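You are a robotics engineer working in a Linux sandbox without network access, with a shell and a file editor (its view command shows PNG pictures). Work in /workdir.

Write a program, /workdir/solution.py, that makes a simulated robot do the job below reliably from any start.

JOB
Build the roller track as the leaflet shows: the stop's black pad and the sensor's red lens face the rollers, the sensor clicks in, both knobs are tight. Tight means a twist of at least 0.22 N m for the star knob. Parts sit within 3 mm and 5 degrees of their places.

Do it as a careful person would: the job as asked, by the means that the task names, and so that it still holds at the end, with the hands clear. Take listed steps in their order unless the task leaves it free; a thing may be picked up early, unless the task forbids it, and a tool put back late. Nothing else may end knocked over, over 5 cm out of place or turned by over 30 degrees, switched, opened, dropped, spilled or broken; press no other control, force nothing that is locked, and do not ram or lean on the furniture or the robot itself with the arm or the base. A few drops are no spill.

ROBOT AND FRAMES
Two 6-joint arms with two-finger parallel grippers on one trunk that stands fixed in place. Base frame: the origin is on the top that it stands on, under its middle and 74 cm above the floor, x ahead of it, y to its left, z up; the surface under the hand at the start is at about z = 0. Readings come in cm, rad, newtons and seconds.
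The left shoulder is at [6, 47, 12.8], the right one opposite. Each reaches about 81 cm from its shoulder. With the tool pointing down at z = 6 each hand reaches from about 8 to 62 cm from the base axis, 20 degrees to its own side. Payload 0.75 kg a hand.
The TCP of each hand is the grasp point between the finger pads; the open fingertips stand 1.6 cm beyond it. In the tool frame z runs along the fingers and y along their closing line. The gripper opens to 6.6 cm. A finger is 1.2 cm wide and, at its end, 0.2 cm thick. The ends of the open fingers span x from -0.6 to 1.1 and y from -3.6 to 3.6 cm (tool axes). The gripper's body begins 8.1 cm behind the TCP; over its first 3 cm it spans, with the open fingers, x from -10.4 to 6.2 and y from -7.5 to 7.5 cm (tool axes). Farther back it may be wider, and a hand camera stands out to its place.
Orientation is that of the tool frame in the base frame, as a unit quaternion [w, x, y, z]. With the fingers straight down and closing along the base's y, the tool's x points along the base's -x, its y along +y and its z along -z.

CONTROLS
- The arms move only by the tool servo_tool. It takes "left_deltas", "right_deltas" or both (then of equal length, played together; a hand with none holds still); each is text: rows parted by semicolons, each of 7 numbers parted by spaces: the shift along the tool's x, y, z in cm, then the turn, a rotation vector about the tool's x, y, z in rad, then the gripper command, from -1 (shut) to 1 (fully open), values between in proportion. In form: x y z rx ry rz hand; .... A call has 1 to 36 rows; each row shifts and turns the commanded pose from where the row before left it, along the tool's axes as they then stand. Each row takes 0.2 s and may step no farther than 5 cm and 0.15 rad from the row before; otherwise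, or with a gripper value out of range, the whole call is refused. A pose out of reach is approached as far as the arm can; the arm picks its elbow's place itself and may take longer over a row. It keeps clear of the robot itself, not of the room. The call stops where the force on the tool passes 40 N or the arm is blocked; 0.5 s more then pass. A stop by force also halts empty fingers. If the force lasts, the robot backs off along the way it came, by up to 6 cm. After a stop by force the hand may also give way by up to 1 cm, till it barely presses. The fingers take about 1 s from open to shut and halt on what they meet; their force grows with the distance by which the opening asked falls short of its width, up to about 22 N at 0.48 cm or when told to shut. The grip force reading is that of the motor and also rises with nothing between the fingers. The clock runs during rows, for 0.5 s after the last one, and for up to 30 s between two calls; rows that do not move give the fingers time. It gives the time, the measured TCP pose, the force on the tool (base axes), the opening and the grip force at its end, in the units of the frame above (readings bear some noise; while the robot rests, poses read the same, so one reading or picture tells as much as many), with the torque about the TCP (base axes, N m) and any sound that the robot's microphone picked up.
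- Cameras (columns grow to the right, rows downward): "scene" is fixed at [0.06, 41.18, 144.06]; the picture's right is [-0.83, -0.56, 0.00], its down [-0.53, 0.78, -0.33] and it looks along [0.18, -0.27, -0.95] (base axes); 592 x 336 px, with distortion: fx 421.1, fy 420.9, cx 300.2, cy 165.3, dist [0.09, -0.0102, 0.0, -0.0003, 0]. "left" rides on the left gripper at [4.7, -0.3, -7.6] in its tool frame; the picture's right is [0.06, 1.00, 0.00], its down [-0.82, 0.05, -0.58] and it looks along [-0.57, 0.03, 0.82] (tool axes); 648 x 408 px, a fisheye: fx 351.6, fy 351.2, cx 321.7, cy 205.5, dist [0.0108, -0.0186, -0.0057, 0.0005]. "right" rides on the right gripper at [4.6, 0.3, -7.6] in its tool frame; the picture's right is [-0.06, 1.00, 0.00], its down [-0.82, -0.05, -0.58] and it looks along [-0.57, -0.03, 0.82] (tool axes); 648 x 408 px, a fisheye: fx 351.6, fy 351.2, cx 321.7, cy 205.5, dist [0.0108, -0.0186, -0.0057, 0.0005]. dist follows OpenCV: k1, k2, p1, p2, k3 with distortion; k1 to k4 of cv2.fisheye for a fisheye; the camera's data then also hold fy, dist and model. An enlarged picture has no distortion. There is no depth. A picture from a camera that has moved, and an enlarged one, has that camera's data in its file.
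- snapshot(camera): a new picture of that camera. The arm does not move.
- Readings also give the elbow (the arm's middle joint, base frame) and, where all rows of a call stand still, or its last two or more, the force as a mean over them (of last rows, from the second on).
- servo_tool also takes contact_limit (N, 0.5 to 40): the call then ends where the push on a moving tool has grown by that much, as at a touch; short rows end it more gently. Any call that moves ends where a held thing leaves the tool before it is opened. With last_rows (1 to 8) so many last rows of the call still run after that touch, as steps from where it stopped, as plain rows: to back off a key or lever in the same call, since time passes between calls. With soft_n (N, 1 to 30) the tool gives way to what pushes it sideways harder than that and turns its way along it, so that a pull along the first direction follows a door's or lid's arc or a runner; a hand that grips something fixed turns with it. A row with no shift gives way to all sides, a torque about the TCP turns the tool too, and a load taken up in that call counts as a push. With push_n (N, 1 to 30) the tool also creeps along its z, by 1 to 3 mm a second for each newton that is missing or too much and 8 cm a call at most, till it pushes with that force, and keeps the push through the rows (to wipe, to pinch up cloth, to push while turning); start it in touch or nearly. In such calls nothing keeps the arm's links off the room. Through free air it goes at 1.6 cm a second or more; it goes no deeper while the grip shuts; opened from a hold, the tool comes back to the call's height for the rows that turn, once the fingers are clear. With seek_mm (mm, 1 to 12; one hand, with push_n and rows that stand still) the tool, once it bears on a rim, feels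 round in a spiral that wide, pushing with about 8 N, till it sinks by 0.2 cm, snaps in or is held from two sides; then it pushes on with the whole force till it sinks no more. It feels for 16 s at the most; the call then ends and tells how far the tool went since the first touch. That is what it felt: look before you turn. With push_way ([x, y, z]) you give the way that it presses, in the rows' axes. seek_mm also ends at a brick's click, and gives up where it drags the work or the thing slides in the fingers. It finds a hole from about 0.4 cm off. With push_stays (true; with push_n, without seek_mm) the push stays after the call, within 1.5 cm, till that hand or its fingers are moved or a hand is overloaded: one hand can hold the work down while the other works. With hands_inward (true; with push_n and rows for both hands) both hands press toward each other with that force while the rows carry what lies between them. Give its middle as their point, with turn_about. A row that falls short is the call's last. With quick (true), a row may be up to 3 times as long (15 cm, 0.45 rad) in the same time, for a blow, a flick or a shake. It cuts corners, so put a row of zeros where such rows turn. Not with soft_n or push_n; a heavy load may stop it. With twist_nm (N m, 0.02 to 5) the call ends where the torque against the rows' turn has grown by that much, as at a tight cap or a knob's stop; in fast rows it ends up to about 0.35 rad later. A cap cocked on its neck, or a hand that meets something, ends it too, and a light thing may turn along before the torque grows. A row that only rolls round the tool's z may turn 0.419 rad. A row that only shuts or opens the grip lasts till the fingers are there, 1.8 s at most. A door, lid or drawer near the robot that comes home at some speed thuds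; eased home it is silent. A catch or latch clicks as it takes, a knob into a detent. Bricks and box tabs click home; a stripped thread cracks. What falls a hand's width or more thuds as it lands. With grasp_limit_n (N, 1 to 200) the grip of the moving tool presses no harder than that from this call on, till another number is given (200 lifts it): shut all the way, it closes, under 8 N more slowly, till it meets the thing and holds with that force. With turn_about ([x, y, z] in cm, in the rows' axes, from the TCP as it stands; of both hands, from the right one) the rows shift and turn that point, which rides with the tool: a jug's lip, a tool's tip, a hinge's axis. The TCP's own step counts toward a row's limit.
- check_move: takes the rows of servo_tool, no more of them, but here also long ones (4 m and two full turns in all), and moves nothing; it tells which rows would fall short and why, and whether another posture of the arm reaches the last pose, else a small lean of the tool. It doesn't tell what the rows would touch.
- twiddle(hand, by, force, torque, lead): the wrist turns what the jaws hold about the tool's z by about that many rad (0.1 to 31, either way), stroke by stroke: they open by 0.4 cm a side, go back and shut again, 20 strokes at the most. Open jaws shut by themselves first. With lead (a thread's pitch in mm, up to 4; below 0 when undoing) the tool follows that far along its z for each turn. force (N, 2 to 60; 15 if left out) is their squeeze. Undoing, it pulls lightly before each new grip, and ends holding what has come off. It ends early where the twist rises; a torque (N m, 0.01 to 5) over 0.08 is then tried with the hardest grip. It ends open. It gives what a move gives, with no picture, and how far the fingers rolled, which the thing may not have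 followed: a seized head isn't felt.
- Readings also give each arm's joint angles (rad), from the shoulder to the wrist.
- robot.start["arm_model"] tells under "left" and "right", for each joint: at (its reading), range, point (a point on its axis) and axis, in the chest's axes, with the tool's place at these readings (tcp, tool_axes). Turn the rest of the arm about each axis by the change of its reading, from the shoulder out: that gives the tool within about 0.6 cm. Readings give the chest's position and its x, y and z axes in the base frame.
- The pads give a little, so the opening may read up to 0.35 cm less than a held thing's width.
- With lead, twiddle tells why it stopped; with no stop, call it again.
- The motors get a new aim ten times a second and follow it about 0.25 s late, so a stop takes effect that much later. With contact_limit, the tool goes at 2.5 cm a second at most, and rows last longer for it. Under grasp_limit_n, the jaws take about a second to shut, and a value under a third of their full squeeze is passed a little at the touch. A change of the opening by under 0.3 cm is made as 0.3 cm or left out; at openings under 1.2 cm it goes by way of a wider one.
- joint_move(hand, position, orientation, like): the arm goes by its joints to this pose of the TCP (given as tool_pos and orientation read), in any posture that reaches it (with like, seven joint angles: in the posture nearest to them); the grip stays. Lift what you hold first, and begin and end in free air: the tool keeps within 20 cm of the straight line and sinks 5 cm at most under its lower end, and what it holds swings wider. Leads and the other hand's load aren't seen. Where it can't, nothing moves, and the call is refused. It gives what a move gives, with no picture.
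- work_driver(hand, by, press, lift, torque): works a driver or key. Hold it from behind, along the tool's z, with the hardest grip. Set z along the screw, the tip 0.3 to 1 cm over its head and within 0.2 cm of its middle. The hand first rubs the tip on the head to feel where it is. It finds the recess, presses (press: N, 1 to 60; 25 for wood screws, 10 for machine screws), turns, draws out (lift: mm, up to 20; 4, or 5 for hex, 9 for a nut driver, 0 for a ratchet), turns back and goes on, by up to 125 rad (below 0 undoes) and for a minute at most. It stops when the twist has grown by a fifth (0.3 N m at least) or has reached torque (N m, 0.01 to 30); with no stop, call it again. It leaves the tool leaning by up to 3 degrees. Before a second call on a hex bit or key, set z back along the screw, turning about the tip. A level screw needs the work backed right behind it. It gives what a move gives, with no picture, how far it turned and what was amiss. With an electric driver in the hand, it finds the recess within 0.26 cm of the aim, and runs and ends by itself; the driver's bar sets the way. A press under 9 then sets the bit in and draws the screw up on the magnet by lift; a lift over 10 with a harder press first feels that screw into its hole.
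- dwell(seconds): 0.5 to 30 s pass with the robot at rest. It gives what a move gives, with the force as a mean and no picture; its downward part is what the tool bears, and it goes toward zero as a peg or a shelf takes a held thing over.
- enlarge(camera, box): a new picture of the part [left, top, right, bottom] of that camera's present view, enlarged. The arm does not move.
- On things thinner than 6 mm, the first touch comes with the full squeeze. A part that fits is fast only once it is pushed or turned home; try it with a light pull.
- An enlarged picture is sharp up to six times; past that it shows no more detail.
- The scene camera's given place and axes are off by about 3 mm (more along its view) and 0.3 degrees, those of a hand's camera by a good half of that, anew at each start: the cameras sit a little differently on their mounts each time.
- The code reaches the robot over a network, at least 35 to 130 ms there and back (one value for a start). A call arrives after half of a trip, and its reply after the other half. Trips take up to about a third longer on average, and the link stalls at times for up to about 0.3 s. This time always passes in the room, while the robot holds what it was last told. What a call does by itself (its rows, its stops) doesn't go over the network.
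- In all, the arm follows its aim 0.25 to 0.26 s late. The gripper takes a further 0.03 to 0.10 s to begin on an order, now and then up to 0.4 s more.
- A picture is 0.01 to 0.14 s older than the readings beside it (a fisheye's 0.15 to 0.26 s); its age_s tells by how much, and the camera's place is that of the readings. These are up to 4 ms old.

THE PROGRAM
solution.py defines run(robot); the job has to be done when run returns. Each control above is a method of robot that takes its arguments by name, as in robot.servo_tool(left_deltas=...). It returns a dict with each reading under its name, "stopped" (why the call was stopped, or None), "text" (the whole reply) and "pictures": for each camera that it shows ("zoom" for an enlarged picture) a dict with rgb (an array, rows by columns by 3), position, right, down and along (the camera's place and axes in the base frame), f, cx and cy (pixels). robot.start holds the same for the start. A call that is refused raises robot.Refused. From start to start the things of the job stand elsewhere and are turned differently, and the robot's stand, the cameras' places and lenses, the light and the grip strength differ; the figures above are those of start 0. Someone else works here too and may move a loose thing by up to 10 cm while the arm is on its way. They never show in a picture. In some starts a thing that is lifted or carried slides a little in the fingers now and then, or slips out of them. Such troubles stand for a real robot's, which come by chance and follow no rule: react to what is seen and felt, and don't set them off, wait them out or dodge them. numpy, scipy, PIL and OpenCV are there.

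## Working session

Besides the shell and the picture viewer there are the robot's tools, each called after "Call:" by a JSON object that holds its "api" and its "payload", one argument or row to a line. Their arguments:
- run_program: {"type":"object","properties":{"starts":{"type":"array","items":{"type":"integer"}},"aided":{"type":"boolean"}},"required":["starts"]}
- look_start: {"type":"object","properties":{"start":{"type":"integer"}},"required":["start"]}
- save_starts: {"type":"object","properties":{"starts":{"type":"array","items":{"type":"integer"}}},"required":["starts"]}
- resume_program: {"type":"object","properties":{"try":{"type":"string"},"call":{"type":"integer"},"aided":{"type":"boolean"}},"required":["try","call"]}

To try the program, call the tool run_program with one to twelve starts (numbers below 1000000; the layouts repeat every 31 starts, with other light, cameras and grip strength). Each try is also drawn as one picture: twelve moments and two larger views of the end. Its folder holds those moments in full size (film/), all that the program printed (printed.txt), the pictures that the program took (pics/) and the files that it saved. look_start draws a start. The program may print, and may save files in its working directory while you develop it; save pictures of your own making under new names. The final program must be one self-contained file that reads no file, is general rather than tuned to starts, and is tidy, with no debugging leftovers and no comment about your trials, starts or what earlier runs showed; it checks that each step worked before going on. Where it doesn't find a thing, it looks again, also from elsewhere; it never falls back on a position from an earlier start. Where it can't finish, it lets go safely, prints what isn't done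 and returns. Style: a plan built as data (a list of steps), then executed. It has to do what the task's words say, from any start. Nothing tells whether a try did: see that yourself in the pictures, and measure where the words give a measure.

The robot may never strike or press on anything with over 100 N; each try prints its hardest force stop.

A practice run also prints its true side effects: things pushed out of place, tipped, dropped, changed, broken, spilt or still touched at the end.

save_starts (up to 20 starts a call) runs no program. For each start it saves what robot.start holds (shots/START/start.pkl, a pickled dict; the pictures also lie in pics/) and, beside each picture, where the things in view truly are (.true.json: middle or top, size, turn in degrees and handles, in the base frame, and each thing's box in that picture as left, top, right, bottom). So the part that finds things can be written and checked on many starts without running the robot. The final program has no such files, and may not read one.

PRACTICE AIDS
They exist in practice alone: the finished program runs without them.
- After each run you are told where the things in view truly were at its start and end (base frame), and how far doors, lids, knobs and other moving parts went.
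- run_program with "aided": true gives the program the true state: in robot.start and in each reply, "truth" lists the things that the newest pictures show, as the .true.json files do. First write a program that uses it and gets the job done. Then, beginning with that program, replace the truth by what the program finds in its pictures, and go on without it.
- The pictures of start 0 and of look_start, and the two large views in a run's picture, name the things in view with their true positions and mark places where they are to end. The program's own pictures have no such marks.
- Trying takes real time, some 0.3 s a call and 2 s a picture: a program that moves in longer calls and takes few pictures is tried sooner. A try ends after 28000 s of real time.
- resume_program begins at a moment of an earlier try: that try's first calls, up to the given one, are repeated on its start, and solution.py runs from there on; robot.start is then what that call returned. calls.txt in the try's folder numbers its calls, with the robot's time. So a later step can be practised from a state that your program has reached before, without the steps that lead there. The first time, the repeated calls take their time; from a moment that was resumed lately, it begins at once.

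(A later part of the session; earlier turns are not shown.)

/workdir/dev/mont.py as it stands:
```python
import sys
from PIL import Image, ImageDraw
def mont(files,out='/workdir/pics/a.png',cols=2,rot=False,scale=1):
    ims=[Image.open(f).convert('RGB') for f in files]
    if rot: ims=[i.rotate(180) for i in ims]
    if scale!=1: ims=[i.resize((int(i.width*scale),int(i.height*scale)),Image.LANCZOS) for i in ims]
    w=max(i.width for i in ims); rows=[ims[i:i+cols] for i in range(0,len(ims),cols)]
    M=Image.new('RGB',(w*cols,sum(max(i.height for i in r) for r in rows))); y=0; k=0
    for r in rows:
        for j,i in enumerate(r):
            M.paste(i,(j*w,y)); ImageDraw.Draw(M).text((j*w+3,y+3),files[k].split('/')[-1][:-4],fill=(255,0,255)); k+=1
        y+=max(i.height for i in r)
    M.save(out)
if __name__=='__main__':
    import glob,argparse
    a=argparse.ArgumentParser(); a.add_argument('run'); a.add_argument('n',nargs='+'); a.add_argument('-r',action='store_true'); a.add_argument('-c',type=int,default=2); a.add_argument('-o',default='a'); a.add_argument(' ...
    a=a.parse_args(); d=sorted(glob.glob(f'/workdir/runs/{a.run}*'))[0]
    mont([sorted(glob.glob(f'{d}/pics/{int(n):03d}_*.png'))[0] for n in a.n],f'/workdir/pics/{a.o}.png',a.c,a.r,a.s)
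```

```bash
cd /workdir && cat src/h_skills.py
```

```text
# --------------------------------------------------------------------------------------
# Taking parts up and setting them down
# --------------------------------------------------------------------------------------

IN_FINGERS = np.r_[0.2, 0.04, 0.2, 1 * DEG, 2 * DEG, 0.7 * DEG]      # the doubt about a part just grasped
SLIDING = np.array([1, 0, 1, 0, 1, 0])                               # the ways in which the pads leave it free
SLIPPED = np.r_[0.9, 0, 0.9, 0, 10 * DEG, 0]                         # how far it may have gone in them


def inspect(cell, arm, thing, shift):
    """Looks at a thing and its neighbours with the hand's camera, and tells how far it lies from where it was thought."""
    outline = cell.outline([thing])
    group = [thing] + [t for t in cell.standing([thing]) if t.kind.tint and not t.base and distance(outline, [t.body]).min() < 6]
    for member in [t for t in group if not t.base and t is not cell.frame]:
        member.loosen(on_bench(shift, shift * 40 / member.kind.shape.radius))
    view, first = cell.picture(arm.camera), shift > 0.3
    if thing.kind.mix_ups and first:
        cell.sort_out(view, thing)
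    seen, gone = cell.measure([view], group, [] if thing.base else [(thing, on_bench(1.5, 10))])
    if thing not in seen or first and thing.kind in ROLLERS and cell.roller_sort(view, thing) not in (None, thing.kind):
        gone.append(thing)
    gone = [t for t in gone if t is not cell.frame]
    for lost in gone:
        if lost in cell.standing():
            cell.miss(lost)
    if gone:
        raise Setback(f"the {gone[-1].kind.name} is not where it was")
    return np.linalg.norm(cell.outline([thing]) - outline, axis=1).max()


def grip(cell, thing, transfer):
    """Brings the fingers around a thing from close by, watching it all the way, and shuts them on it."""
    arm, grasp = transfer.arm, transfer.grasp
    thing.failed.append((arm, grasp))
    arm.set_opening(transfer.opening)
    cell.travel(arm, arm.within_reach(thing.pose @ grasp.pose @ pose((0, 0, -2.8)), STRETCH - 0.01))
    if inspect(cell, arm, thing, 0.1) > 1:
        raise Setback(f"the {thing.kind.name} has been moved")
    tool = thing.pose @ grasp.pose
    arm.settle(arm.within_reach(tool @ pose((0, 0, -2.8)), STRETCH), box((-3, 3), (0,), (0,)), 0.3, 2)
    arm.line(tool)
    arm.settle(tool, box((-3, 3), (0,), (0,)), 0.14, 4)
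    if inspect(cell, arm, thing, 0.05) > 0.7:
        raise Setback(f"the {thing.kind.name} has been moved")
    before = inverse(arm.pose) @ thing.pose
    arm.set_opening(0)
    DEV.log("GRIP", thing.kind.name, arm.gap, difference(tool, arm.pose) / ([1] * 3 + [DEG] * 3))  #D
    if abs(arm.gap - grasp.width + 0.08) > 0.35:
        arm.set_opening(transfer.opening)
        if thing in cell.standing():
            cell.miss(thing)
        raise Setback(f"the {thing.kind.name} was not grasped")
    arm.held, arm.grasp, thing.failed = thing, grasp, []
    # The pads centre the thing between them and square it up; the rest stays as it was seen.
    thing.put(nudge(difference(pose(), before @ grasp.pose) * SLIDING) @ inverse(grasp.pose), IN_FINGERS, arm)


def pick(cell, thing, seat):
    """Takes a thing up in the way that suits its seat, and returns the arm that holds it."""
    for _ in range(3):
        transfer = plan_transfer(cell, thing, seat) or plan_handover(cell, thing)
        if not transfer:
            cell.miss(thing)
            raise Setback(f"no way is seen to bring the {thing.kind.name} to its place")
        arm = transfer.arm
        cell.park(cell.other(arm))
        arm.set_opening(WIDE)
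        if not cell.hover(arm, thing.pose @ transfer.grasp.pose, 8, 3):
            cell.view_from(arm, thing.centre, 24)
        if inspect(cell, arm, thing, 0.4) < 1:
            break
    grip(cell, thing, transfer)
    arm.line(arm.within_reach(raised(arm.pose, 1.5), STRETCH + 0.15), 0.5)
    arm.line(arm.within_reach(raised(arm.pose, 3)))
    DEV.drop(cell, arm, "lift")  #D
    return hand_over(cell, thing, transfer) if transfer.then else arm


def hand_over(cell, thing, transfer):
    """Passes a thing from one hand to the other, and returns the arm that then holds it."""
    giver, taker = transfer.arm, transfer.then.arm
    cell.travel(giver, tool_for(giver, transfer.spot))
    sight_load(cell, giver)
    cell.hover(taker, thing.pose @ transfer.then.grasp.pose, 8)
    inspect(cell, taker, thing, 0)
    grip(cell, thing, transfer.then)
    giver.held = None
    giver.set_opening(transfer.opening)
    withdraw(giver, 6)
    giver.set_opening(WIDE)
    cell.park(giver)
    return taker


def withdraw(arm, by=4.0):
    """Draws the open fingers back from what they are around."""
    for share in (0.5, 0.5):
        arm.line(arm.within_reach(arm.pose @ pose((0, 0, -by * share)), STRETCH + 0.15))


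def release(arm, place, spread, base=None):
    thing, arm.held = arm.held, None
    arm.set_opening(min(arm.gap + SLACK, WIDE))
    thing.put(place, spread, base)
    withdraw(arm)
    arm.set_opening(WIDE)


def tool_for(arm, place, height=0.0):
    """The pose of the tool that has the held thing so high above a place."""
    return raised(place, height) @ inverse(arm.held.local)


def sight_load(cell, arm):
    """Measures how the thing sits in the fingers and where the frame is beside it. Returns what showed, and what is gone."""
    thing = arm.held
    thing.loosen(IN_FINGERS * SLIDING)
    cell.frame.loosen(on_bench(0.08, 0.25))
    result = cell.measure(cell.all_round(arm, thing), [thing] + cell.track(), [(thing, SLIPPED), (cell.frame, on_bench(1.2, 3))])  #D
    DEV.log("inhand", thing.local[:3, 3], turn_vector(thing.local) / DEG, "sd", np.sqrt(np.diag(cell.belief.covariance)[thing.span]) / ([1] * 3 + [DEG] * 3))  #D
    return result  #D
    return cell.measure(cell.all_round(arm, thing), [thing] + cell.track(), [(thing, SLIPPED), (cell.frame, on_bench(1.2, 3))])  #F


def set_down(cell, arm, spot):
    cell.hover(arm, tool_for(arm, spot), up=3)
    sight_load(cell, arm)
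    arm.line(arm.within_reach(tool_for(arm, spot, 1), STRETCH))
    arm.settle(tool_for(arm, spot, 1), apply(arm.held.local, arm.held.kind.skin[:8]), 0.2, 3)
    arm.line(tool_for(arm, spot, -0.2), 0.4, free=False)
    release(arm, spot, on_bench(0.3, 4))


def put_aside(cell, arm):
    """Lays what the hand holds on the bench, however it sits in the fingers; it has to be looked for afterwards."""
    thing, tool = arm.held, way_down(cell, arm)
    cell.travel(arm, raised(tool, 1.2))
    arm.line(tool, 0.2, free=False)
    release(arm, thing.pose, on_bench(1, 10))
    cell.miss(thing)


def bring(cell, thing, seat):
    """Gets the thing into a hand that can put it on its seat, and returns that hand's arm."""
    for _ in range(6):
        arm = thing.base if thing.base in cell.arms else pick(cell, thing, seat)
        transfer = plan_transfer(cell, thing, seat)
        if not transfer:
            put_aside(cell, arm)
            break
        if transfer.spot is None:
            return arm
        set_down(cell, arm, transfer.spot)
    raise Setback(f"the {thing.kind.name} does not come into a fit grasp")


# --------------------------------------------------------------------------------------
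# Fitting parts to the frame
# --------------------------------------------------------------------------------------

ON_SEAT = np.r_[0.08, 0.08, 0.06, 0.3 * DEG, 1.5 * DEG, 0.3 * DEG]   # the doubt about a part that lies in its seat
ASTRAY = np.r_[0.6, 0.6, 1.0, 5 * DEG, 6 * DEG, 3 * DEG]             # and about one that does not
LEAD = 0.125 / (2 * np.pi)      # how far a knob goes down for each rad
THREAD = 33.0                   # how far it turns from the top of its stud to the rail
AROUND_KNOB = 5.2               # the opening with which the fingers swing past it
TIGHT = 0.42                    # the twist read at the wrist, in N m, with a margin for its friction


class Seat:
    """A part's pose on the frame.

    The `way` in is a list of the part's poses as seen from the seat: it is lined up at the first,
    to within `aim`, and each further one lies just past a point where it may catch. `lean` is how
    far the hand may lean while it puts it there, and `roll` how far the hand should be free to turn.
    """

    def __init__(self, place, way, aim, lean=55 * DEG, roll=0.0):
        self.pose, self.way, self.aim, self.lean, self.roll = place, way, aim, lean, roll


def over(height, aside=0.0, tilt=0.0):
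    """A pose over a seat, shifted along its y and tilted by so many degrees about its x."""
    return pose((0, aside, height), rot_x(tilt * DEG))


def tool_at(cell, arm, seat, twin, station):
    """The pose of the tool that has the held part, turned by the twin, at a station on its way to the seat."""
    return tool_for(arm, cell.frame.pose @ seat.pose @ station @ twin)


def handiest(cell, arm, tools, seat):
    """Which of the poses of the tool suits the arm best at this seat, and how far the hand can turn on from it."""
    angles = np.linspace(0, seat.roll, 13 if seat.roll else 1)
    rolled = np.concatenate([tools @ flat(0, 0, angle) for angle in angles])
    free = cell.clearance(arm, rolled, AROUND_KNOB, cell.things, loaded=False).reshape(len(angles), -1) > 0.7
    free &= arm.side * (arm.joints(tools) - arm.offsets)[:, 5] - angles[:, None] > -2.6
    steps = np.cumprod(free, axis=0).sum(axis=0)
    best = (arm.strain(tools) - 3 * steps).argmin()
    return best, angles[max(steps[best] - 1, 0)]


def line_up(cell, thing, seat):
    """Holds the part just over its seat.

    Returns the arm, the twin by which the part will lie turned, and how far the hand can turn there.
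    """
    twins = np.array(thing.kind.twins)
    for _ in range(4):
        arm = bring(cell, thing, seat)
        DEV.checkpoint(cell)  #D
        best, roll = handiest(cell, arm, tool_at(cell, arm, seat, twins, seat.way[0]), seat)
        before = tool_at(cell, arm, seat, twins[best], seat.way[0])
        if not cell.hover(arm, before, up=1.5):
            raise Setback(f"there is no room for the {thing.kind.name} over its place")
        DEV.drop(cell, arm, "seat")  #D
        seen, gone = sight_load(cell, arm)
        if thing in gone and arm.gap > 0.5:
            put_aside(cell, arm)
            raise Setback(f"the {thing.kind.name} is not seen in the fingers")
        if not set(seen) & set(cell.track()):
            cell.miss(cell.frame)
            raise Setback("the frame is not where it was")
        tool = tool_at(cell, arm, seat, twins[best], seat.way[0])
        if (np.linalg.norm(difference(before, tool).reshape(2, 3), axis=1) < (0.6, 3 * DEG)).all():
            break
    arm.line(tool)
    arm.settle(tool, apply(thing.local, thing.kind.skin[:8]), seat.aim)
    return arm, twins[best], roll


def lower(cell, arm, seat, twin):
    """Lowers the part to its seat, feeling about where it catches."""
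    thing = arm.held

    def short_of(station):
        return thing.centre[2] - apply(cell.frame.pose @ seat.pose @ station @ twin, thing.kind.shape.centre)[2]

    for station in seat.way[1:]:
        if short_of(station) > -0.45:
            arm.line(tool_at(cell, arm, seat, twin, station), 0.3, free=False)
        DEV.log("gate %.2f" % station[2, 3], difference(cell.frame.pose @ seat.pose @ station @ twin, thing.pose) / ([1] * 3 + [DEG] * 3), arm.force)  #D
        if short_of(station) + max(arm.force[2], 0) / 25 > 0.42:
            DEV.log("CAUGHT")  #D
            arm.feel_for_hole(8, 4)
            DEV.log("sought", difference(cell.frame.pose @ seat.pose @ twin, thing.pose) / ([1] * 3 + [DEG] * 3), arm.force)  #D
            if short_of(station) > 0.2:
                raise Setback(f"the {thing.kind.name} does not go in")
    if arm.aim_known or short_of(over(0)) > 0.3:
        arm.line(tool_at(cell, arm, seat, twin, over(-0.2)), 0.3, free=False)
    DEV.log("down", difference(cell.frame.pose @ seat.pose @ twin, thing.pose) / ([1] * 3 + [DEG] * 3), arm.force)  #D
    if short_of(over(0)) > 0.48:
        raise Setback(f"the {thing.kind.name} does not go home")


def is_fast(arm):
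    """Tries with a light pull whether what the hand holds is fast."""
    low = arm.pose
    arm.line(raised(low, 0.4), 0.3, free=False)
    rise, pull = arm.pose[2, 3] - low[2, 3], -arm.force[2]
    DEV.log("pulled", arm.force, "rise %.2f" % rise)  #D
    arm.line(raised(low, -0.1), 0.3, free=False)
    return rise < 0.12 or rise < 0.25 and pull > 8


def lay_in(cell, thing, seat):
    arm, twin, _ = line_up(cell, thing, seat)
    lower(cell, arm, seat, twin)
    release(arm, seat.pose @ twin, ON_SEAT, cell.frame)
    return arm


def over_top(cell, arm, thing):
    """The handiest pose of the tool that has the lowest point of the shut fingertips on the middle of the thing's top."""
    top = apply(thing.pose, (0, 0, thing.kind.shape.corners[:, 2].max()))
    leans = [turn(lean * DEG) for lean in box(range(-20, 21, 10), range(-20, 21, 10), (0,))]
    tools = np.array([pose(top, lean @ rot_z(yaw * DEG) @ DOWN) for lean in leans for yaw in range(0, 360, 30)])
    tools = np.array([T @ pose((-0.42 + np.clip(4 * T[2, 0], -0.45, 0.45), 0, -TIP)) for T in tools])
    costs = np.maximum(arm.strain(tools), arm.strain(raised(tools, 1.5))) + 30 * (1 + tools[:, 2, 2]) + 10 * np.abs(tools[:, 2, 0])
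    return tools[np.where(cell.clearance(arm, tools, 0, [thing]) > 0.08, costs, np.inf).argmin()]


def press_on(cell, arm, thing):
    """Pushes on a thing's top, harder and harder and keeping it upright, till it is heard to click."""
    arm.set_opening(0)
    grasp = inverse(thing.pose) @ over_top(cell, arm, thing)
    cell.hover(arm, thing.pose @ grasp, up=1.5)
    cell.measure([cell.picture(arm.camera)], [thing] + cell.track())
    tool = thing.pose @ grasp
    arm.line(raised(tool, 0.5))
    arm.settle(raised(tool, 0.5), np.array([(0.42, 0, TIP)]), 0.12, 4)
    arm.line(tool, 0.3, free=False)
    for _ in range(25):
        drift = (arm.pose - tool)[:3, 3] * (1, 1, 0)
        force = 3 if np.linalg.norm(drift) < 0.16 else 0.5
        if clicked(cell) or arm.force[2] > 30 or arm.bear_down(force, -0.7 * drift)["cut short"]:
            break
        DEV.log("pressed", (arm.pose - tool)[:3, 3], arm.force)  #D
    arm.line(arm.within_reach(raised(tool, 1.5), STRETCH), 0.4, free=False)
    arm.set_opening(WIDE)
    thing.loosen(2 * ON_SEAT)


def click_in(cell, thing, seat):
    """Stands the part in its socket, then presses it home."""
    if not is_seated(cell, thing, seat) or thing.tries % 2:
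        cell.sounds, thing.arm = "", lay_in(cell, thing, seat)
        check_seated(cell, thing.arm, thing, seat)
    if not clicked(cell):
        press_on(cell, thing.arm, thing)
    if not clicked(cell):
        raise Setback(f"the {thing.kind.name} does not click in")
    return thing.arm


def clicked(cell):
    return "snap" in cell.sounds or "click" in cell.sounds


def start_thread(cell, knob, seat):
    """Sets the knob on its stud and turns it, till a light pull finds it fast. Returns the arm."""
    for _ in range(5):
        arm, twin, roll = line_up(cell, knob, seat)
        arm.line(tool_at(cell, arm, seat, twin, seat.way[1]), 0.3, free=False)
        DEV.log("touch", difference(cell.frame.pose @ seat.pose @ twin, knob.pose) / ([1] * 3 + [DEG] * 3), arm.force)  #D
        arm.roll(roll)
        DEV.log("turned", difference(cell.frame.pose @ seat.pose @ twin, knob.pose) / ([1] * 3 + [DEG] * 3), arm.force)  #D
        if is_fast(arm):
            knob.turned, knob.arm = roll, arm
            leave_on_stud(cell, arm, knob, seat)
            return arm
        arm.roll(-roll)
        arm.line(raised(arm.pose, 1.5), 0.3, free=False)
    raise Setback("the knob does not take to its thread")


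def leave_on_stud(cell, arm, knob, seat):
    """Opens the fingers around a knob that is on its thread."""
    yaw, height = heading(inverse(cell.frame.pose) @ arm.pose), max(THREAD - knob.turned, 0) * LEAD
    knob.put(seat.pose @ flat(0, 0, yaw, height), np.r_[0.03, 0.03, 0.05, 0, 0, 4 * DEG], cell.frame)
    arm.held = None
    arm.set_opening(AROUND_KNOB)


def stroke(cell, arm, knob, seat):
    """Grips the knob square and on its axis, and turns it. Returns how far, and the twist if it stalled."""
    tools = np.array([knob.pose @ flat(0, 0, k * np.pi / 3) @ KNOB.grasps[0].pose for k in range(6)])
    best, roll = handiest(cell, arm, tools, seat)
    if np.linalg.norm((tools[best] - arm.pose)[:3, 3]) > 1:
        arm.set_opening(AROUND_KNOB)
        cell.hover(arm, tools[best], 2.5)
        arm.line(tools[best])
    arm.roll(arm.side * (arm.q - arm.joints(tools[best]))[5], 0.35)
    cell.frame.loosen(on_bench(0.15, 0.3))
    seen, _ = cell.measure([cell.picture(arm.camera)], [knob] + cell.track(), [(knob, np.r_[0, 0, 0.3, 0, 0, 15 * DEG])])
    if knob in seen:
        arm.settle(knob.pose @ flat(0, 0, best * np.pi / 3) @ KNOB.grasps[0].pose, box((-1.5, 1.5), (0,), (0,)), 0.1, 3)
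    arm.set_opening(0)
    if arm.gap < 2.5:
        cell.miss(knob)
        raise Setback("the knob is not on its stud")
    gone, twist = arm.roll(roll, 0.3 if knob.turned + roll < THREAD - 3 else 0.12, twist_nm=0.15), 0.0
    DEV.log("stroke %.2f total %.1f" % (gone, knob.turned + gone), arm.force, arm.torque, "gap", arm.gap)  #D
    for _ in range(12 if gone < roll - 0.1 else 0):
        gone += arm.roll(0.05, 0.02)
        twist = max(twist, -arm.torque @ arm.pose[:3, 2])
        DEV.log("twist %.2f" % (-arm.torque @ arm.pose[:3, 2]))  #D
        if twist > TIGHT + 0.08:
            break
    knob.turned += gone
    leave_on_stud(cell, arm, knob, seat)
    return gone, twist


def screw_on(cell, knob, seat):
    """Turns the knob till it is tight; short of the thread's length, only a second stall at the same place counts."""
    arm, stalled = knob.arm if knob.turned else start_thread(cell, knob, seat), False
    for _ in range(40):
        gone, twist = stroke(cell, arm, knob, seat)
        if twist > TIGHT and knob.turned > THREAD - 4 or stalled and gone < 0.7 and twist > TIGHT - 0.08:
            withdraw(arm)
            arm.set_opening(WIDE)
            return arm
        stalled = twist > TIGHT - 0.08
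        if knob.turned > 2 * THREAD:
            break
    raise Setback("the knob does not come tight")


def is_seated(cell, thing, seat):
    """Whether the thing, as last seen, lies on the seat."""
    if thing.base is not cell.frame:
        return False
    skin = thing.kind.skin if thing.kind not in (*ROLLERS, KNOB) else thing.kind.axis
    off = [np.abs(apply(thing.local, skin) - apply(seat.pose @ twin, skin)).max(axis=0) for twin in thing.kind.twins]
    DEV.log("SEATED?", thing.kind.name, min(off, key=max), thing.local[:3, 3])  #D
    return (np.array(off) < (0.35, 0.35, 0.5)).all(axis=1).any()


def check_seated(cell, arm, thing, seat):
    """Looks from all round at a part that has just been let go."""
    cell.frame.loosen(on_bench(0.1, 0.3))
    cell.hover(arm, arm.pose, up=5)
    if thing not in cell.measure(cell.all_round(arm, thing), [thing] + cell.track(), [(thing, ASTRAY)])[0]:
        cell.miss(thing)
    if not is_seated(cell, thing, seat):
        raise Setback(f"the {thing.kind.name} does not lie in its place")
```

```bash
cd /workdir && cat dev/ld.py dev/fm.py dev/hooks.py; grep -n "sweep\|no " runs/032_start135/dev.log | cut -c1-200 | head -60
```

```text
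import glob,json,pickle,sys,os,time
sys.path.insert(0,"/workdir/dev"); import hooks; DEV=hooks.Dev(globals()); DEV.opt={}; DEV.f=sys.stdout
for _f in sorted(glob.glob('/workdir/src/*.py')): exec(compile(''.join('\n' if l.rstrip().endswith('#F') else l for l in open(_f)),_f,'exec'))
np.set_printoptions(precision=2,suppress=True,linewidth=170)
def q2R(q): return Rotation.from_quat([q[1],q[2],q[3],q[0]]).as_matrix()
def overlay(view,edges,scale=2,search=2.5):
    im=cv2.resize(view.rgb,None,fx=scale,fy=scale,interpolation=cv2.INTER_CUBIC)
    for e in edges:
        if not len(e) or e.view is not view: continue
        o,s=e.search(search)
        for p,n,oo,ss in zip(e.pixels,e.across,o,s):
            c=(0,255,0) if ss>0 and abs(oo)<1.2 else (255,0,255) if ss==0 else (255,128,0)
            cv2.circle(im,tuple(int(v) for v in ((p+.5)*scale-.5)*16),12,c,-1,cv2.LINE_AA,4)
    return im
def show(ims,cols=2,out='a'):
    w=max(i.shape[1] for i in ims); h=max(i.shape[0] for i in ims); M=np.zeros((h*((len(ims)+cols-1)//cols),w*cols,3),np.uint8)
    for k,i in enumerate(ims): M[k//cols*h:k//cols*h+i.shape[0],k%cols*w:k%cols*w+i.shape[1]]=i
    cv2.imwrite(f'/workdir/pics/{out}.png',M[...,::-1])
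def tpose(t):
    T=flat(*t['centre'][:2],t['yaw']*DEG)
    return T@pose((-2.25,-1.4,0)) if t['name']=='track frame' else T
def loadfit(run,n):
    d=pickle.load(open(glob.glob(f'/workdir/runs/{run}*/fits/{n:03d}.pkl')[0],'rb')); v=View.__new__(View); v.__dict__.update(d['view'])
    v.rgb=cv2.imdecode(d['png'],1); v.image=cv2.GaussianBlur(v.rgb.astype(np.float32),(0,0),0.7)
    def sh(n):
        x=FINGERS[n] if isinstance(n,int) else globals()[n]
        return x.shape if isinstance(x,Kind) else x
    f=Fit(v,d['start'][0],[(sh(a),b) for a,b in zip(d['shapes'],d['start'][1:])],np.eye(len(d['root'])),[(sh(a),b) for a,b in d['others']],[(sh(a),b) for a,b in d['riders']])
    f.root=d['root']; f.x=np.zeros(len(d['x'])); f.x0=d['x']; f.d=d; return f
def ov(f,scale=1): return overlay(f.view,[e for _,e,_ in f.edges()],scale)
def parfit(fits,make,P,steps,rounds=2):
    """coordinate search on shape parameters for the summed score"""
    def val(P):
        S=make(P); t=0
        for f in fits: f.shapes[0]=S; x=f.x.copy(); f.refine((4,3)); t+=f.match[0]; f.xn=f.x; f.x=x
        return t/len(fits)
    best=val(P)
    for s in steps:
      for r in range(rounds):
        for k in P:
            for d in (s,-s):
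                Q=dict(P); Q[k]+=d; v=val(Q)
                if v>best:
                    best,P=v,Q
                    for f in fits: f.x=f.xn
                    break
      print(s,round(best,3),{k:round(v,3) for k,v in P.items()})
    val(P); return P
def loadcell(run,call):
    import glob
    G=globals()
    class U(pickle.Unpickler):
        def persistent_load(p,n): return None if n=='robot' else G[n]
    return U(open(glob.glob('/workdir/runs/%s*/cp/%d.pkl'%(run,call))[0],'rb')).load()
def why(c,arm,tool,gap,without=()):
    pts,r=hand_balls(gap); P=np.vstack([apply(tool,pts),arm.balls(tool[None])[0]]); r=np.r_[r,np.full(6,6.)]
    for n,b in [('top',(TOP,pose())),('trunk',(TRUNK,pose()))]+[(t.kind.name,t.body) for t in c.standing(without)]+[('other',b) for b in c.other(arm).bodies()]:
        d=distance(P,[b],8.5)-r
        if d.min()<1.5: print('   ',n,'%.2f'%d.min(),d.argmin(),len(d),P[d.argmin()])
import sys,glob; sys.path.insert(0,'/workdir/dev')
from mont import mont
import argparse
a=argparse.ArgumentParser(); a.add_argument('run'); a.add_argument('n',nargs='+'); a.add_argument('-c',type=int,default=2); a.add_argument('-o',default='a'); a.add_argument('-s',type=float,default=1)
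a=a.parse_args(); d=sorted(glob.glob(f'/workdir/runs/{a.run}*'))[0]
mont([f'{d}/fits/{int(n):03d}.jpg' for n in a.n],f'/workdir/pics/{a.o}.png',a.c,False,a.s)
import os,pickle,time,json
import numpy as np, cv2
np.set_printoptions(precision=2,suppress=True,linewidth=220)
class Dev:
    def __init__(s,G): s.G=G; s.f=None; s.n=0; s.t=0; s.calls=0; s.pic=0; s.truth={}; s.moves=[]; s.t0=time.time(); s.keep=True
    def log(s,*a):
        if s.f is None: s.f=open('dev.log','w')
        print('%d|%.0f'%(s.calls,s.t),*a,file=s.f,flush=True)
    def called(s,cell,name,args,r):
        s.calls+=1; s.t=r.get('t',s.t); s.cell=cell
        if r.get('pictures'): s.pic+=1
        if r.get('truth'): s.truth=r['truth']
        extra=[l for l in r['text'].split('\n') if not l.startswith(('left_','right_','t:','chest','taken')) and 'joints allow' not in l and 'times; it has' not in l]
        if extra or r.get('stopped'): s.log('  >>',name,{k:v for k,v in args.items() if 'deltas' not in k},r.get('stopped'),'|'.join(extra)[:500])
    def moved(s,arm,goal,way,run,free,r):
        s.moves.append((arm.name,goal,arm.read,arm.aim,way,run,free,arm.held and arm.held.kind.name,arm.force,s.calls))
        if len(s.moves)%20==0: s.save()
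    def save(s): pickle.dump(s.moves,open('moves.pkl','wb'))
    def err(s,t):
        G=s.G; names={'frame':'track frame','cradle':'roller cradle','sensor':'photo sensor'}
        tr=s.truth['things'] if isinstance(s.truth,dict) and 'things' in s.truth else s.truth
        c=[x for x in tr or [] if isinstance(x,dict) and x.get('name')==names.get(t.kind.name,t.kind.name)]
        if not c: return ''
        p=G['apply'](t.pose,(2.25,1.4,3.2)) if t.kind.name=='frame' else t.centre
        x=min(c,key=lambda x:np.linalg.norm(x['centre']-p)); return 'e'+str(np.round(p-x['centre'],2))
    def fitted(s,cell,eye,things,fit,tag=''):
        G=s.G; s.n+=1; v=fit.view; P=fit.poses; out=[]
        for k,t in enumerate(things):
            d=G['difference'](G['inverse'](fit.start[0])@fit.start[k+1],G['inverse'](P[0])@P[k+1])
            out.append('%s m%.2f n%.0f d%.2f/%.1f %s'%(t.kind.name,fit.match[k],fit.shown[k],np.linalg.norm(d[:3]),np.degrees(np.linalg.norm(d[3:])),s.err(t)))
        s.log('fit#%d'%s.n,tag,eye.name,'z' if not v.fisheye and not any(v.dist) else '','x%.1f'%np.linalg.norm(fit.x),' ; '.join(out))
        im=np.ascontiguousarray(v.rgb).copy()
        for _,e,_ in fit.edges():
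            o,st=e.search(2.5)
            for p,oo,ss in zip(e.pixels,o,st):
                c=(0,255,0) if ss>0 and abs(oo)<1.2 else (255,0,255) if ss==0 else (255,128,0)
                cv2.circle(im,tuple(int(x) for x in p*16),10,c,-1,cv2.LINE_AA,4)
        os.makedirs('fits',exist_ok=True); cv2.imwrite('fits/%03d.jpg'%s.n,im[...,::-1],[1,92])
        if s.keep:
            kinds={id(K.shape):n for n,K in G.items() if isinstance(K,G['Kind'])}; kinds.update({id(S):n for n,S in G.items() if isinstance(S,G['Shape'])}); kinds.update({id(S):k for k,S in G['FINGERS'].items()})
            nm=lambda B:[(kinds[id(a)],b) for a,b in B]
            vv={k:x for k,x in v.__dict__.items() if k not in('image','rgb','camera')}
            pickle.dump(dict(view=vv,png=cv2.imencode('.png',v.rgb)[1],start=fit.start,shapes=[kinds[id(x)] for x in fit.shapes],root=fit.root,x=fit.x,others=nm(fit.others),riders=nm(fit.riders),eye=eye.name,truth=s.truth),open('fits/%03d.pkl'%s.n,'wb'))
    def state(s,cell):
        if s.opt.pop('force',0):
            for g in s.G['GUIDE'].grasps+s.G['SENSOR'].grasps:
                if not (g.askew or g.width>4): g.cost0=g.cost; g.cost+=50
        for a in cell.arms: s.log(a.name,'off',np.degrees(a.offsets),'sd',np.degrees(np.sqrt(np.diag(cell.belief.covariance)[a.offset_span])),'sag',np.degrees(a.sag),'fr',np.degrees(a.friction))
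        for t in cell.things:
            if t.found: s.log('  ',t.kind.name,t.centre,'%.0f'%np.degrees(s.G['heading'](t.pose)),s.err(t))
        s.log('real %.0fs cpu %.0fs pics %d'%(time.time()-s.t0,time.process_time(),s.pic)); s.save()
    def _names(s): return {id(v):k for k,v in s.G.items() if isinstance(v,(s.G['Kind'],s.G['Shape'])) or isinstance(v,type) and v.__module__==s.G['Kind'].__module__}
    def checkpoint(s,cell):
        if s.opt.get('mock'): return
        N=s._names(); N[id(cell.robot)]='robot'
        class P(pickle.Pickler):
            def persistent_id(p,o): return N.get(id(o))
            def reducer_override(p,o):
                if isinstance(o,s.G['View']): return (object.__new__,(type(o),),{k:v for k,v in o.__dict__.items() if k not in('rgb','image')})
                if id(type(o)) in N and not isinstance(o,(type,tuple)): return (object.__new__,(type(o),),o.__dict__)
                return NotImplemented
        os.makedirs('cp',exist_ok=True); P(open('cp/%d.pkl'%s.calls,'wb')).dump(cell)
    def restore(s,robot):
        if 'resume' not in s.opt: return None
        import glob
        run,call=s.opt['resume']
        class U(pickle.Unpickler):
            def persistent_load(p,n): return robot if n=='robot' else s.G[n]
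        s.calls=call; cell=U(open(glob.glob('/workdir/runs/%s/cp/%d.pkl'%(run,call))[0],'rb')).load(); return cell
    def peek(s,cell,arm):
        if s.opt.get('mock') or not s.opt.get('peek'): return
        cell.picture(cell.other(arm).camera,cell.outline([arm.held]))
        tr=s.truth['things'] if isinstance(s.truth,dict) and 'things' in s.truth else s.truth
        s.log('PEEK',[(x['name'],x['centre'],x['yaw'],x['tilt']) for x in tr or [] if x['name'] in('star knob','guide rail','track frame','photo sensor') and x['centre'][2]>2])
    def guessed(s,cell,view,thing,guesses):
        G=s.G
        for g in guesses[:4]:
            thing.put(g.place,np.zeros(6)); s.log('   guess %.0f m%.2f n%.0f'%(g.score,g.met/g.shown,g.shown),thing.centre,'up',g.place[2,:3],s.err(thing))
        if guesses:
            thing.put(guesses[0].place,np.full(6,1e-3)); s.fitted(cell,view.camera,[thing],cell.fit(view,[thing])[0].refine((3,)),'guess')
        thing.lose()
    def drop(s,cell,arm,where):
        G=s.G; D=s.opt.get('drop')
        for g in arm.held.kind.grasps: g.cost=getattr(g,'cost0',g.cost)
        if not D or D[0][0] not in arm.held.kind.name or D[0][1]!=where: return
        _,_,up,rv=D.pop(0)
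        if up or any(rv):
            T=G['raised'](arm.pose,up)@G['pose'](rotation=G['turn'](np.radians(rv)))
            try: cell.travel(arm,arm.within_reach(T,58))
            except G['Setback'] as e: s.log('drop pose',e); cell.travel(arm,arm.within_reach(G['raised'](arm.pose,up),58))
        s.log('DROP',arm.held.kind.name,arm.held.centre); arm.set_opening(G['WIDE']); arm.set_opening(0); s.checkpoint(cell)
        raise G['Setback']('dropped')
    def slip(s,arm,path,free):
        rate=s.opt.get('slip')
        if not rate or not arm.held or not free or getattr(s,'busy',0): return
        if not hasattr(s,'rng'): s.rng=np.random.default_rng(int(abs(arm.read).sum()*1e6))
        if s.rng.uniform()>rate*len(path)*s.opt.get('weights',{}).get(arm.held.kind.name.split()[-1],1): return
        s.busy=1
        try: arm.follow(path[:s.rng.integers(len(path))+1])
        finally: s.busy=0
        s.log('DROP',arm.held.kind.name,arm.held.centre,'in frame',s.G['apply'](s.G['inverse'](s.cell.frame.pose),arm.held.centre)); arm.set_opening(min(arm.gap+1.2,6.6)); arm.set_opening(0)
        raise s.G['Setback']('dropped')
    def untwist(s,cell):
        if not s.opt.get('untwist'): return
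        G=s.G
        for knob in [t for t in cell.things if t.kind is G['KNOB'] and t.fitted][-1:]:
            arm=knob.arm; tools=np.array([knob.pose@G['flat'](0,0,k*np.pi/3)@G['KNOB'].grasps[0].pose for k in range(6)])
            T=tools[arm.strain(tools).argmin()]; arm.set_opening(5.2); cell.hover(arm,T,2.5); arm.line(T); arm.settle(T,G['box']((-1.5,1.5),(0,),(0,)),0.1,3); arm.set_opening(0)
            for k in range(45):
                arm.roll(-0.015); s.log('UNTWIST %.3f %.2f gap %.2f'%(arm.q[5],-arm.torque@arm.pose[:3,2],arm.gap))
            arm.set_opening(5.2); G['withdraw'](arm)
4:6|15 sweep scene frame 0.73 [27. -5.  0.]
28:37|78 sweep scene cradle 0.70 [ 33. -40.   0.]
30:38|78 sweep scene cradle 0.69 [30.  21.5  0. ]
47:43|78 sweep scene leaflet 0.59 [64.5 -7.5  0. ]
49:43|78 sweep scene bench 0.25 [ 76. -72.   0.]
51:43|78 sweep scene guide rail 0.70 [ 50. -20.   0.]
53:44|78 sweep scene guide rail 0.61 [49. 34.  0.]
55:45|78 sweep scene end stop 0.39 [30.  28.5  0. ]
57:46|78 fit#23 no scene z x0.8 end stop m0.67 n158 d0.67/0.1 e[-8.9  88.16  0.  ]
58:46|78 sweep scene end stop 0.33 [ 32.  -31.5   0. ]
59:46|78 sweep scene end stop 0.33 [ 16. -12.   0.]
60:46|78 sweep scene end stop 0.32 [ 36.  -59.5   0. ]
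61:46|78 sweep scene sensor 0.66 [ 50.85 -37.78   0.71]
64:47|78 sweep scene star knob 0.66 [27.3 38.4  0. ]
67:48|78 sweep scene star knob 0.66 [31.5 46.5  0. ]
71:51|96 sweep left end stop 0.49 [30.5 29.   0. ]
73:52|96 fit#27 no left z x0.7 end stop m0.37 n373 d0.40/0.5 e[-8.4  88.34  0.  ]
74:52|96 sweep left end stop 0.37 [25. 29.  0.]
75:52|96 sweep left end stop 0.36 [47. 35.  0.]
76:52|96 sweep left end stop 0.35 [ 49.5 -16.    0. ]
77:53|96 sweep scene end stop 0.39 [29.5 28.5  0. ]
79:54|96 fit#28 no scene z x0.3 end stop m0.67 n152 d0.19/0.2 e[-9.4  87.84  0.  ]
80:54|96 sweep scene end stop 0.33 [ 32.  -31.5   0. ]
81:54|96 sweep scene end stop 0.33 [ 16. -12.   0.]
82:54|96 sweep scene end stop 0.32 [37.5 -2.   0. ]
85:58|106 sweep right end stop 0.39 [ 32.5 -33.    0. ]
86:58|106 sweep right end stop 0.36 [38. -8.  0.]
87:58|106 sweep right end stop 0.36 [29.5 13.   0. ]
88:58|106 sweep right end stop 0.35 [  7.5 -20.5   0. ]
89:59|106 sweep scene end stop 0.39 [30.  28.5  0. ]
91:60|106 fit#29 no scene z x0.8 end stop m0.66 n158 d0.68/0.2 e[-8.9  87.84  0.  ]
92:60|106 sweep scene end stop 0.34 [ 32.  -31.5   0. ]
93:60|106 sweep scene end stop 0.33 [ 16. -12.   0.]
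94:60|106 sweep scene end stop 0.32 [37.5 -2.5  0. ]
97:64|117 sweep left end stop 0.39 [47.5 35.5  0. ]
99:65|117 fit#30 no left z x0.8 end stop m0.32 n460 d0.54/1.2 e[ 8.45 94.98  0.  ]
100:65|117 sweep left end stop 0.34 [48.5 30.   0. ]
101:65|117 sweep left end stop 0.33 [44.5  2.   0. ]
102:65|117 sweep left end stop 0.32 [44.5  7.5  0. ]
103:66|117 sweep scene end stop 0.39 [30.  28.5  0. ]
105:67|117 fit#31 no scene z x0.8 end stop m0.67 n158 d0.68/0.2 e[-8.9  87.84  0.  ]
106:67|117 sweep scene end stop 0.33 [ 32.  -31.5   0. ]
107:67|117 sweep scene end stop 0.33 [ 16. -12.   0.]
108:67|117 sweep scene end stop 0.32 [38. -9.  0.]
111:71|130 sweep right end stop 0.44 [ 42.  -58.5   0. ]
113:72|130 fit#32 no right z x0.7 end stop m0.60 n326 d0.20/0.2 e[3.14 0.85 0.  ]
114:72|130 sweep right end stop 0.42 [ 48.5 -57.    0. ]
116:73|130 fit#33 no right z x0.3 end stop m0.49 n361 d0.11/0.3 e[9.64 2.35 0.  ]
117:73|130 sweep right end stop 0.34 [ 37. -61.   0.]
118:73|130 sweep right end stop 0.30 [ 60.  -57.5   0. ]
119:74|130 sweep scene end stop 0.39 [30.  28.5  0. ]
121:75|130 fit#34 no scene z x0.8 end stop m0.66 n158 d0.68/0.2 e[-8.9  87.84  0.  ]
122:75|130 sweep scene end stop 0.34 [ 32.  -31.5   0. ]
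123:75|130 sweep scene end stop 0.33 [ 16. -12.   0.]
124:75|130 sweep scene end stop 0.32 [15. -5.  0.]
127:79|144 sweep left end stop 0.26 [37.5 -5.5  0. ]
128:79|144 sweep left end stop 0.26 [52.5  2.   0. ]
129:79|144 sweep left end stop 0.26 [50. 21.  0.]
130:79|144 sweep left end stop 0.25 [48.  34.5  0. ]
131:80|144 sweep scene end stop 0.36 [29.5 28.5  0. ]
```

```bash
cd /workdir && python3 dev/fm.py 032_start135 23 && ls runs/ | tail -30; cat dev/surv.py
```

```text
029_start42
029_start43
029_start45
029_start62
029_start64
029_start66
030_start63
030_start65
030_start67
030_start68
030_start69
030_start70
030_start71
030_start72
031_start93
031_start94
031_start95
031_start97
032_start125
032_start126
032_start128
032_start129
032_start130
032_start131
032_start132
032_start133
032_start135
032_start42
032_start70
032_start95
import glob,re,sys,numpy as np
for d in sorted(glob.glob('runs/'+sys.argv[1]+'*')):
    L=open(d+'/dev.log').read().split('\n'); end=[i for i,l in enumerate(L) if ' real ' in l][0]; L=L[:end+1]
    es=[];bad=[]
    for l in L:
        m=re.match(r'\d+\|\d+    ([a-z ]+) \[.*e\[\s*(\S+)\s+(\S+)\s+(\S+?)\s*\]',l)
        if m:
            es.append([float(x) for x in m.groups()[1:]])
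            r=np.subtract(es[-1],es[0])
            if np.linalg.norm(r)>0.6: bad.append((m[1],r.round(1).tolist()))
    no=[(re.search(r'x\S+ ([a-z ]+) m',l)[1][:5],float(re.search(r' m(\d\S+)',l)[1])) for l in L if re.search(r'fit#\d+ no',l)]
    ok=sorted((float(re.search(r' m(\d\S+)',l)[1]),re.search(r'x\S+ ([a-z ]+) m',l)[1][:5]) for l in L if re.search(r'fit#\d+  ',l))
    print(d[5:],L[end].split(' ',1)[1],'n',len(es),bad,'| rejected',len(no),sorted(no,key=lambda x:-x[1])[:3],'| weakest',ok[:2])
```

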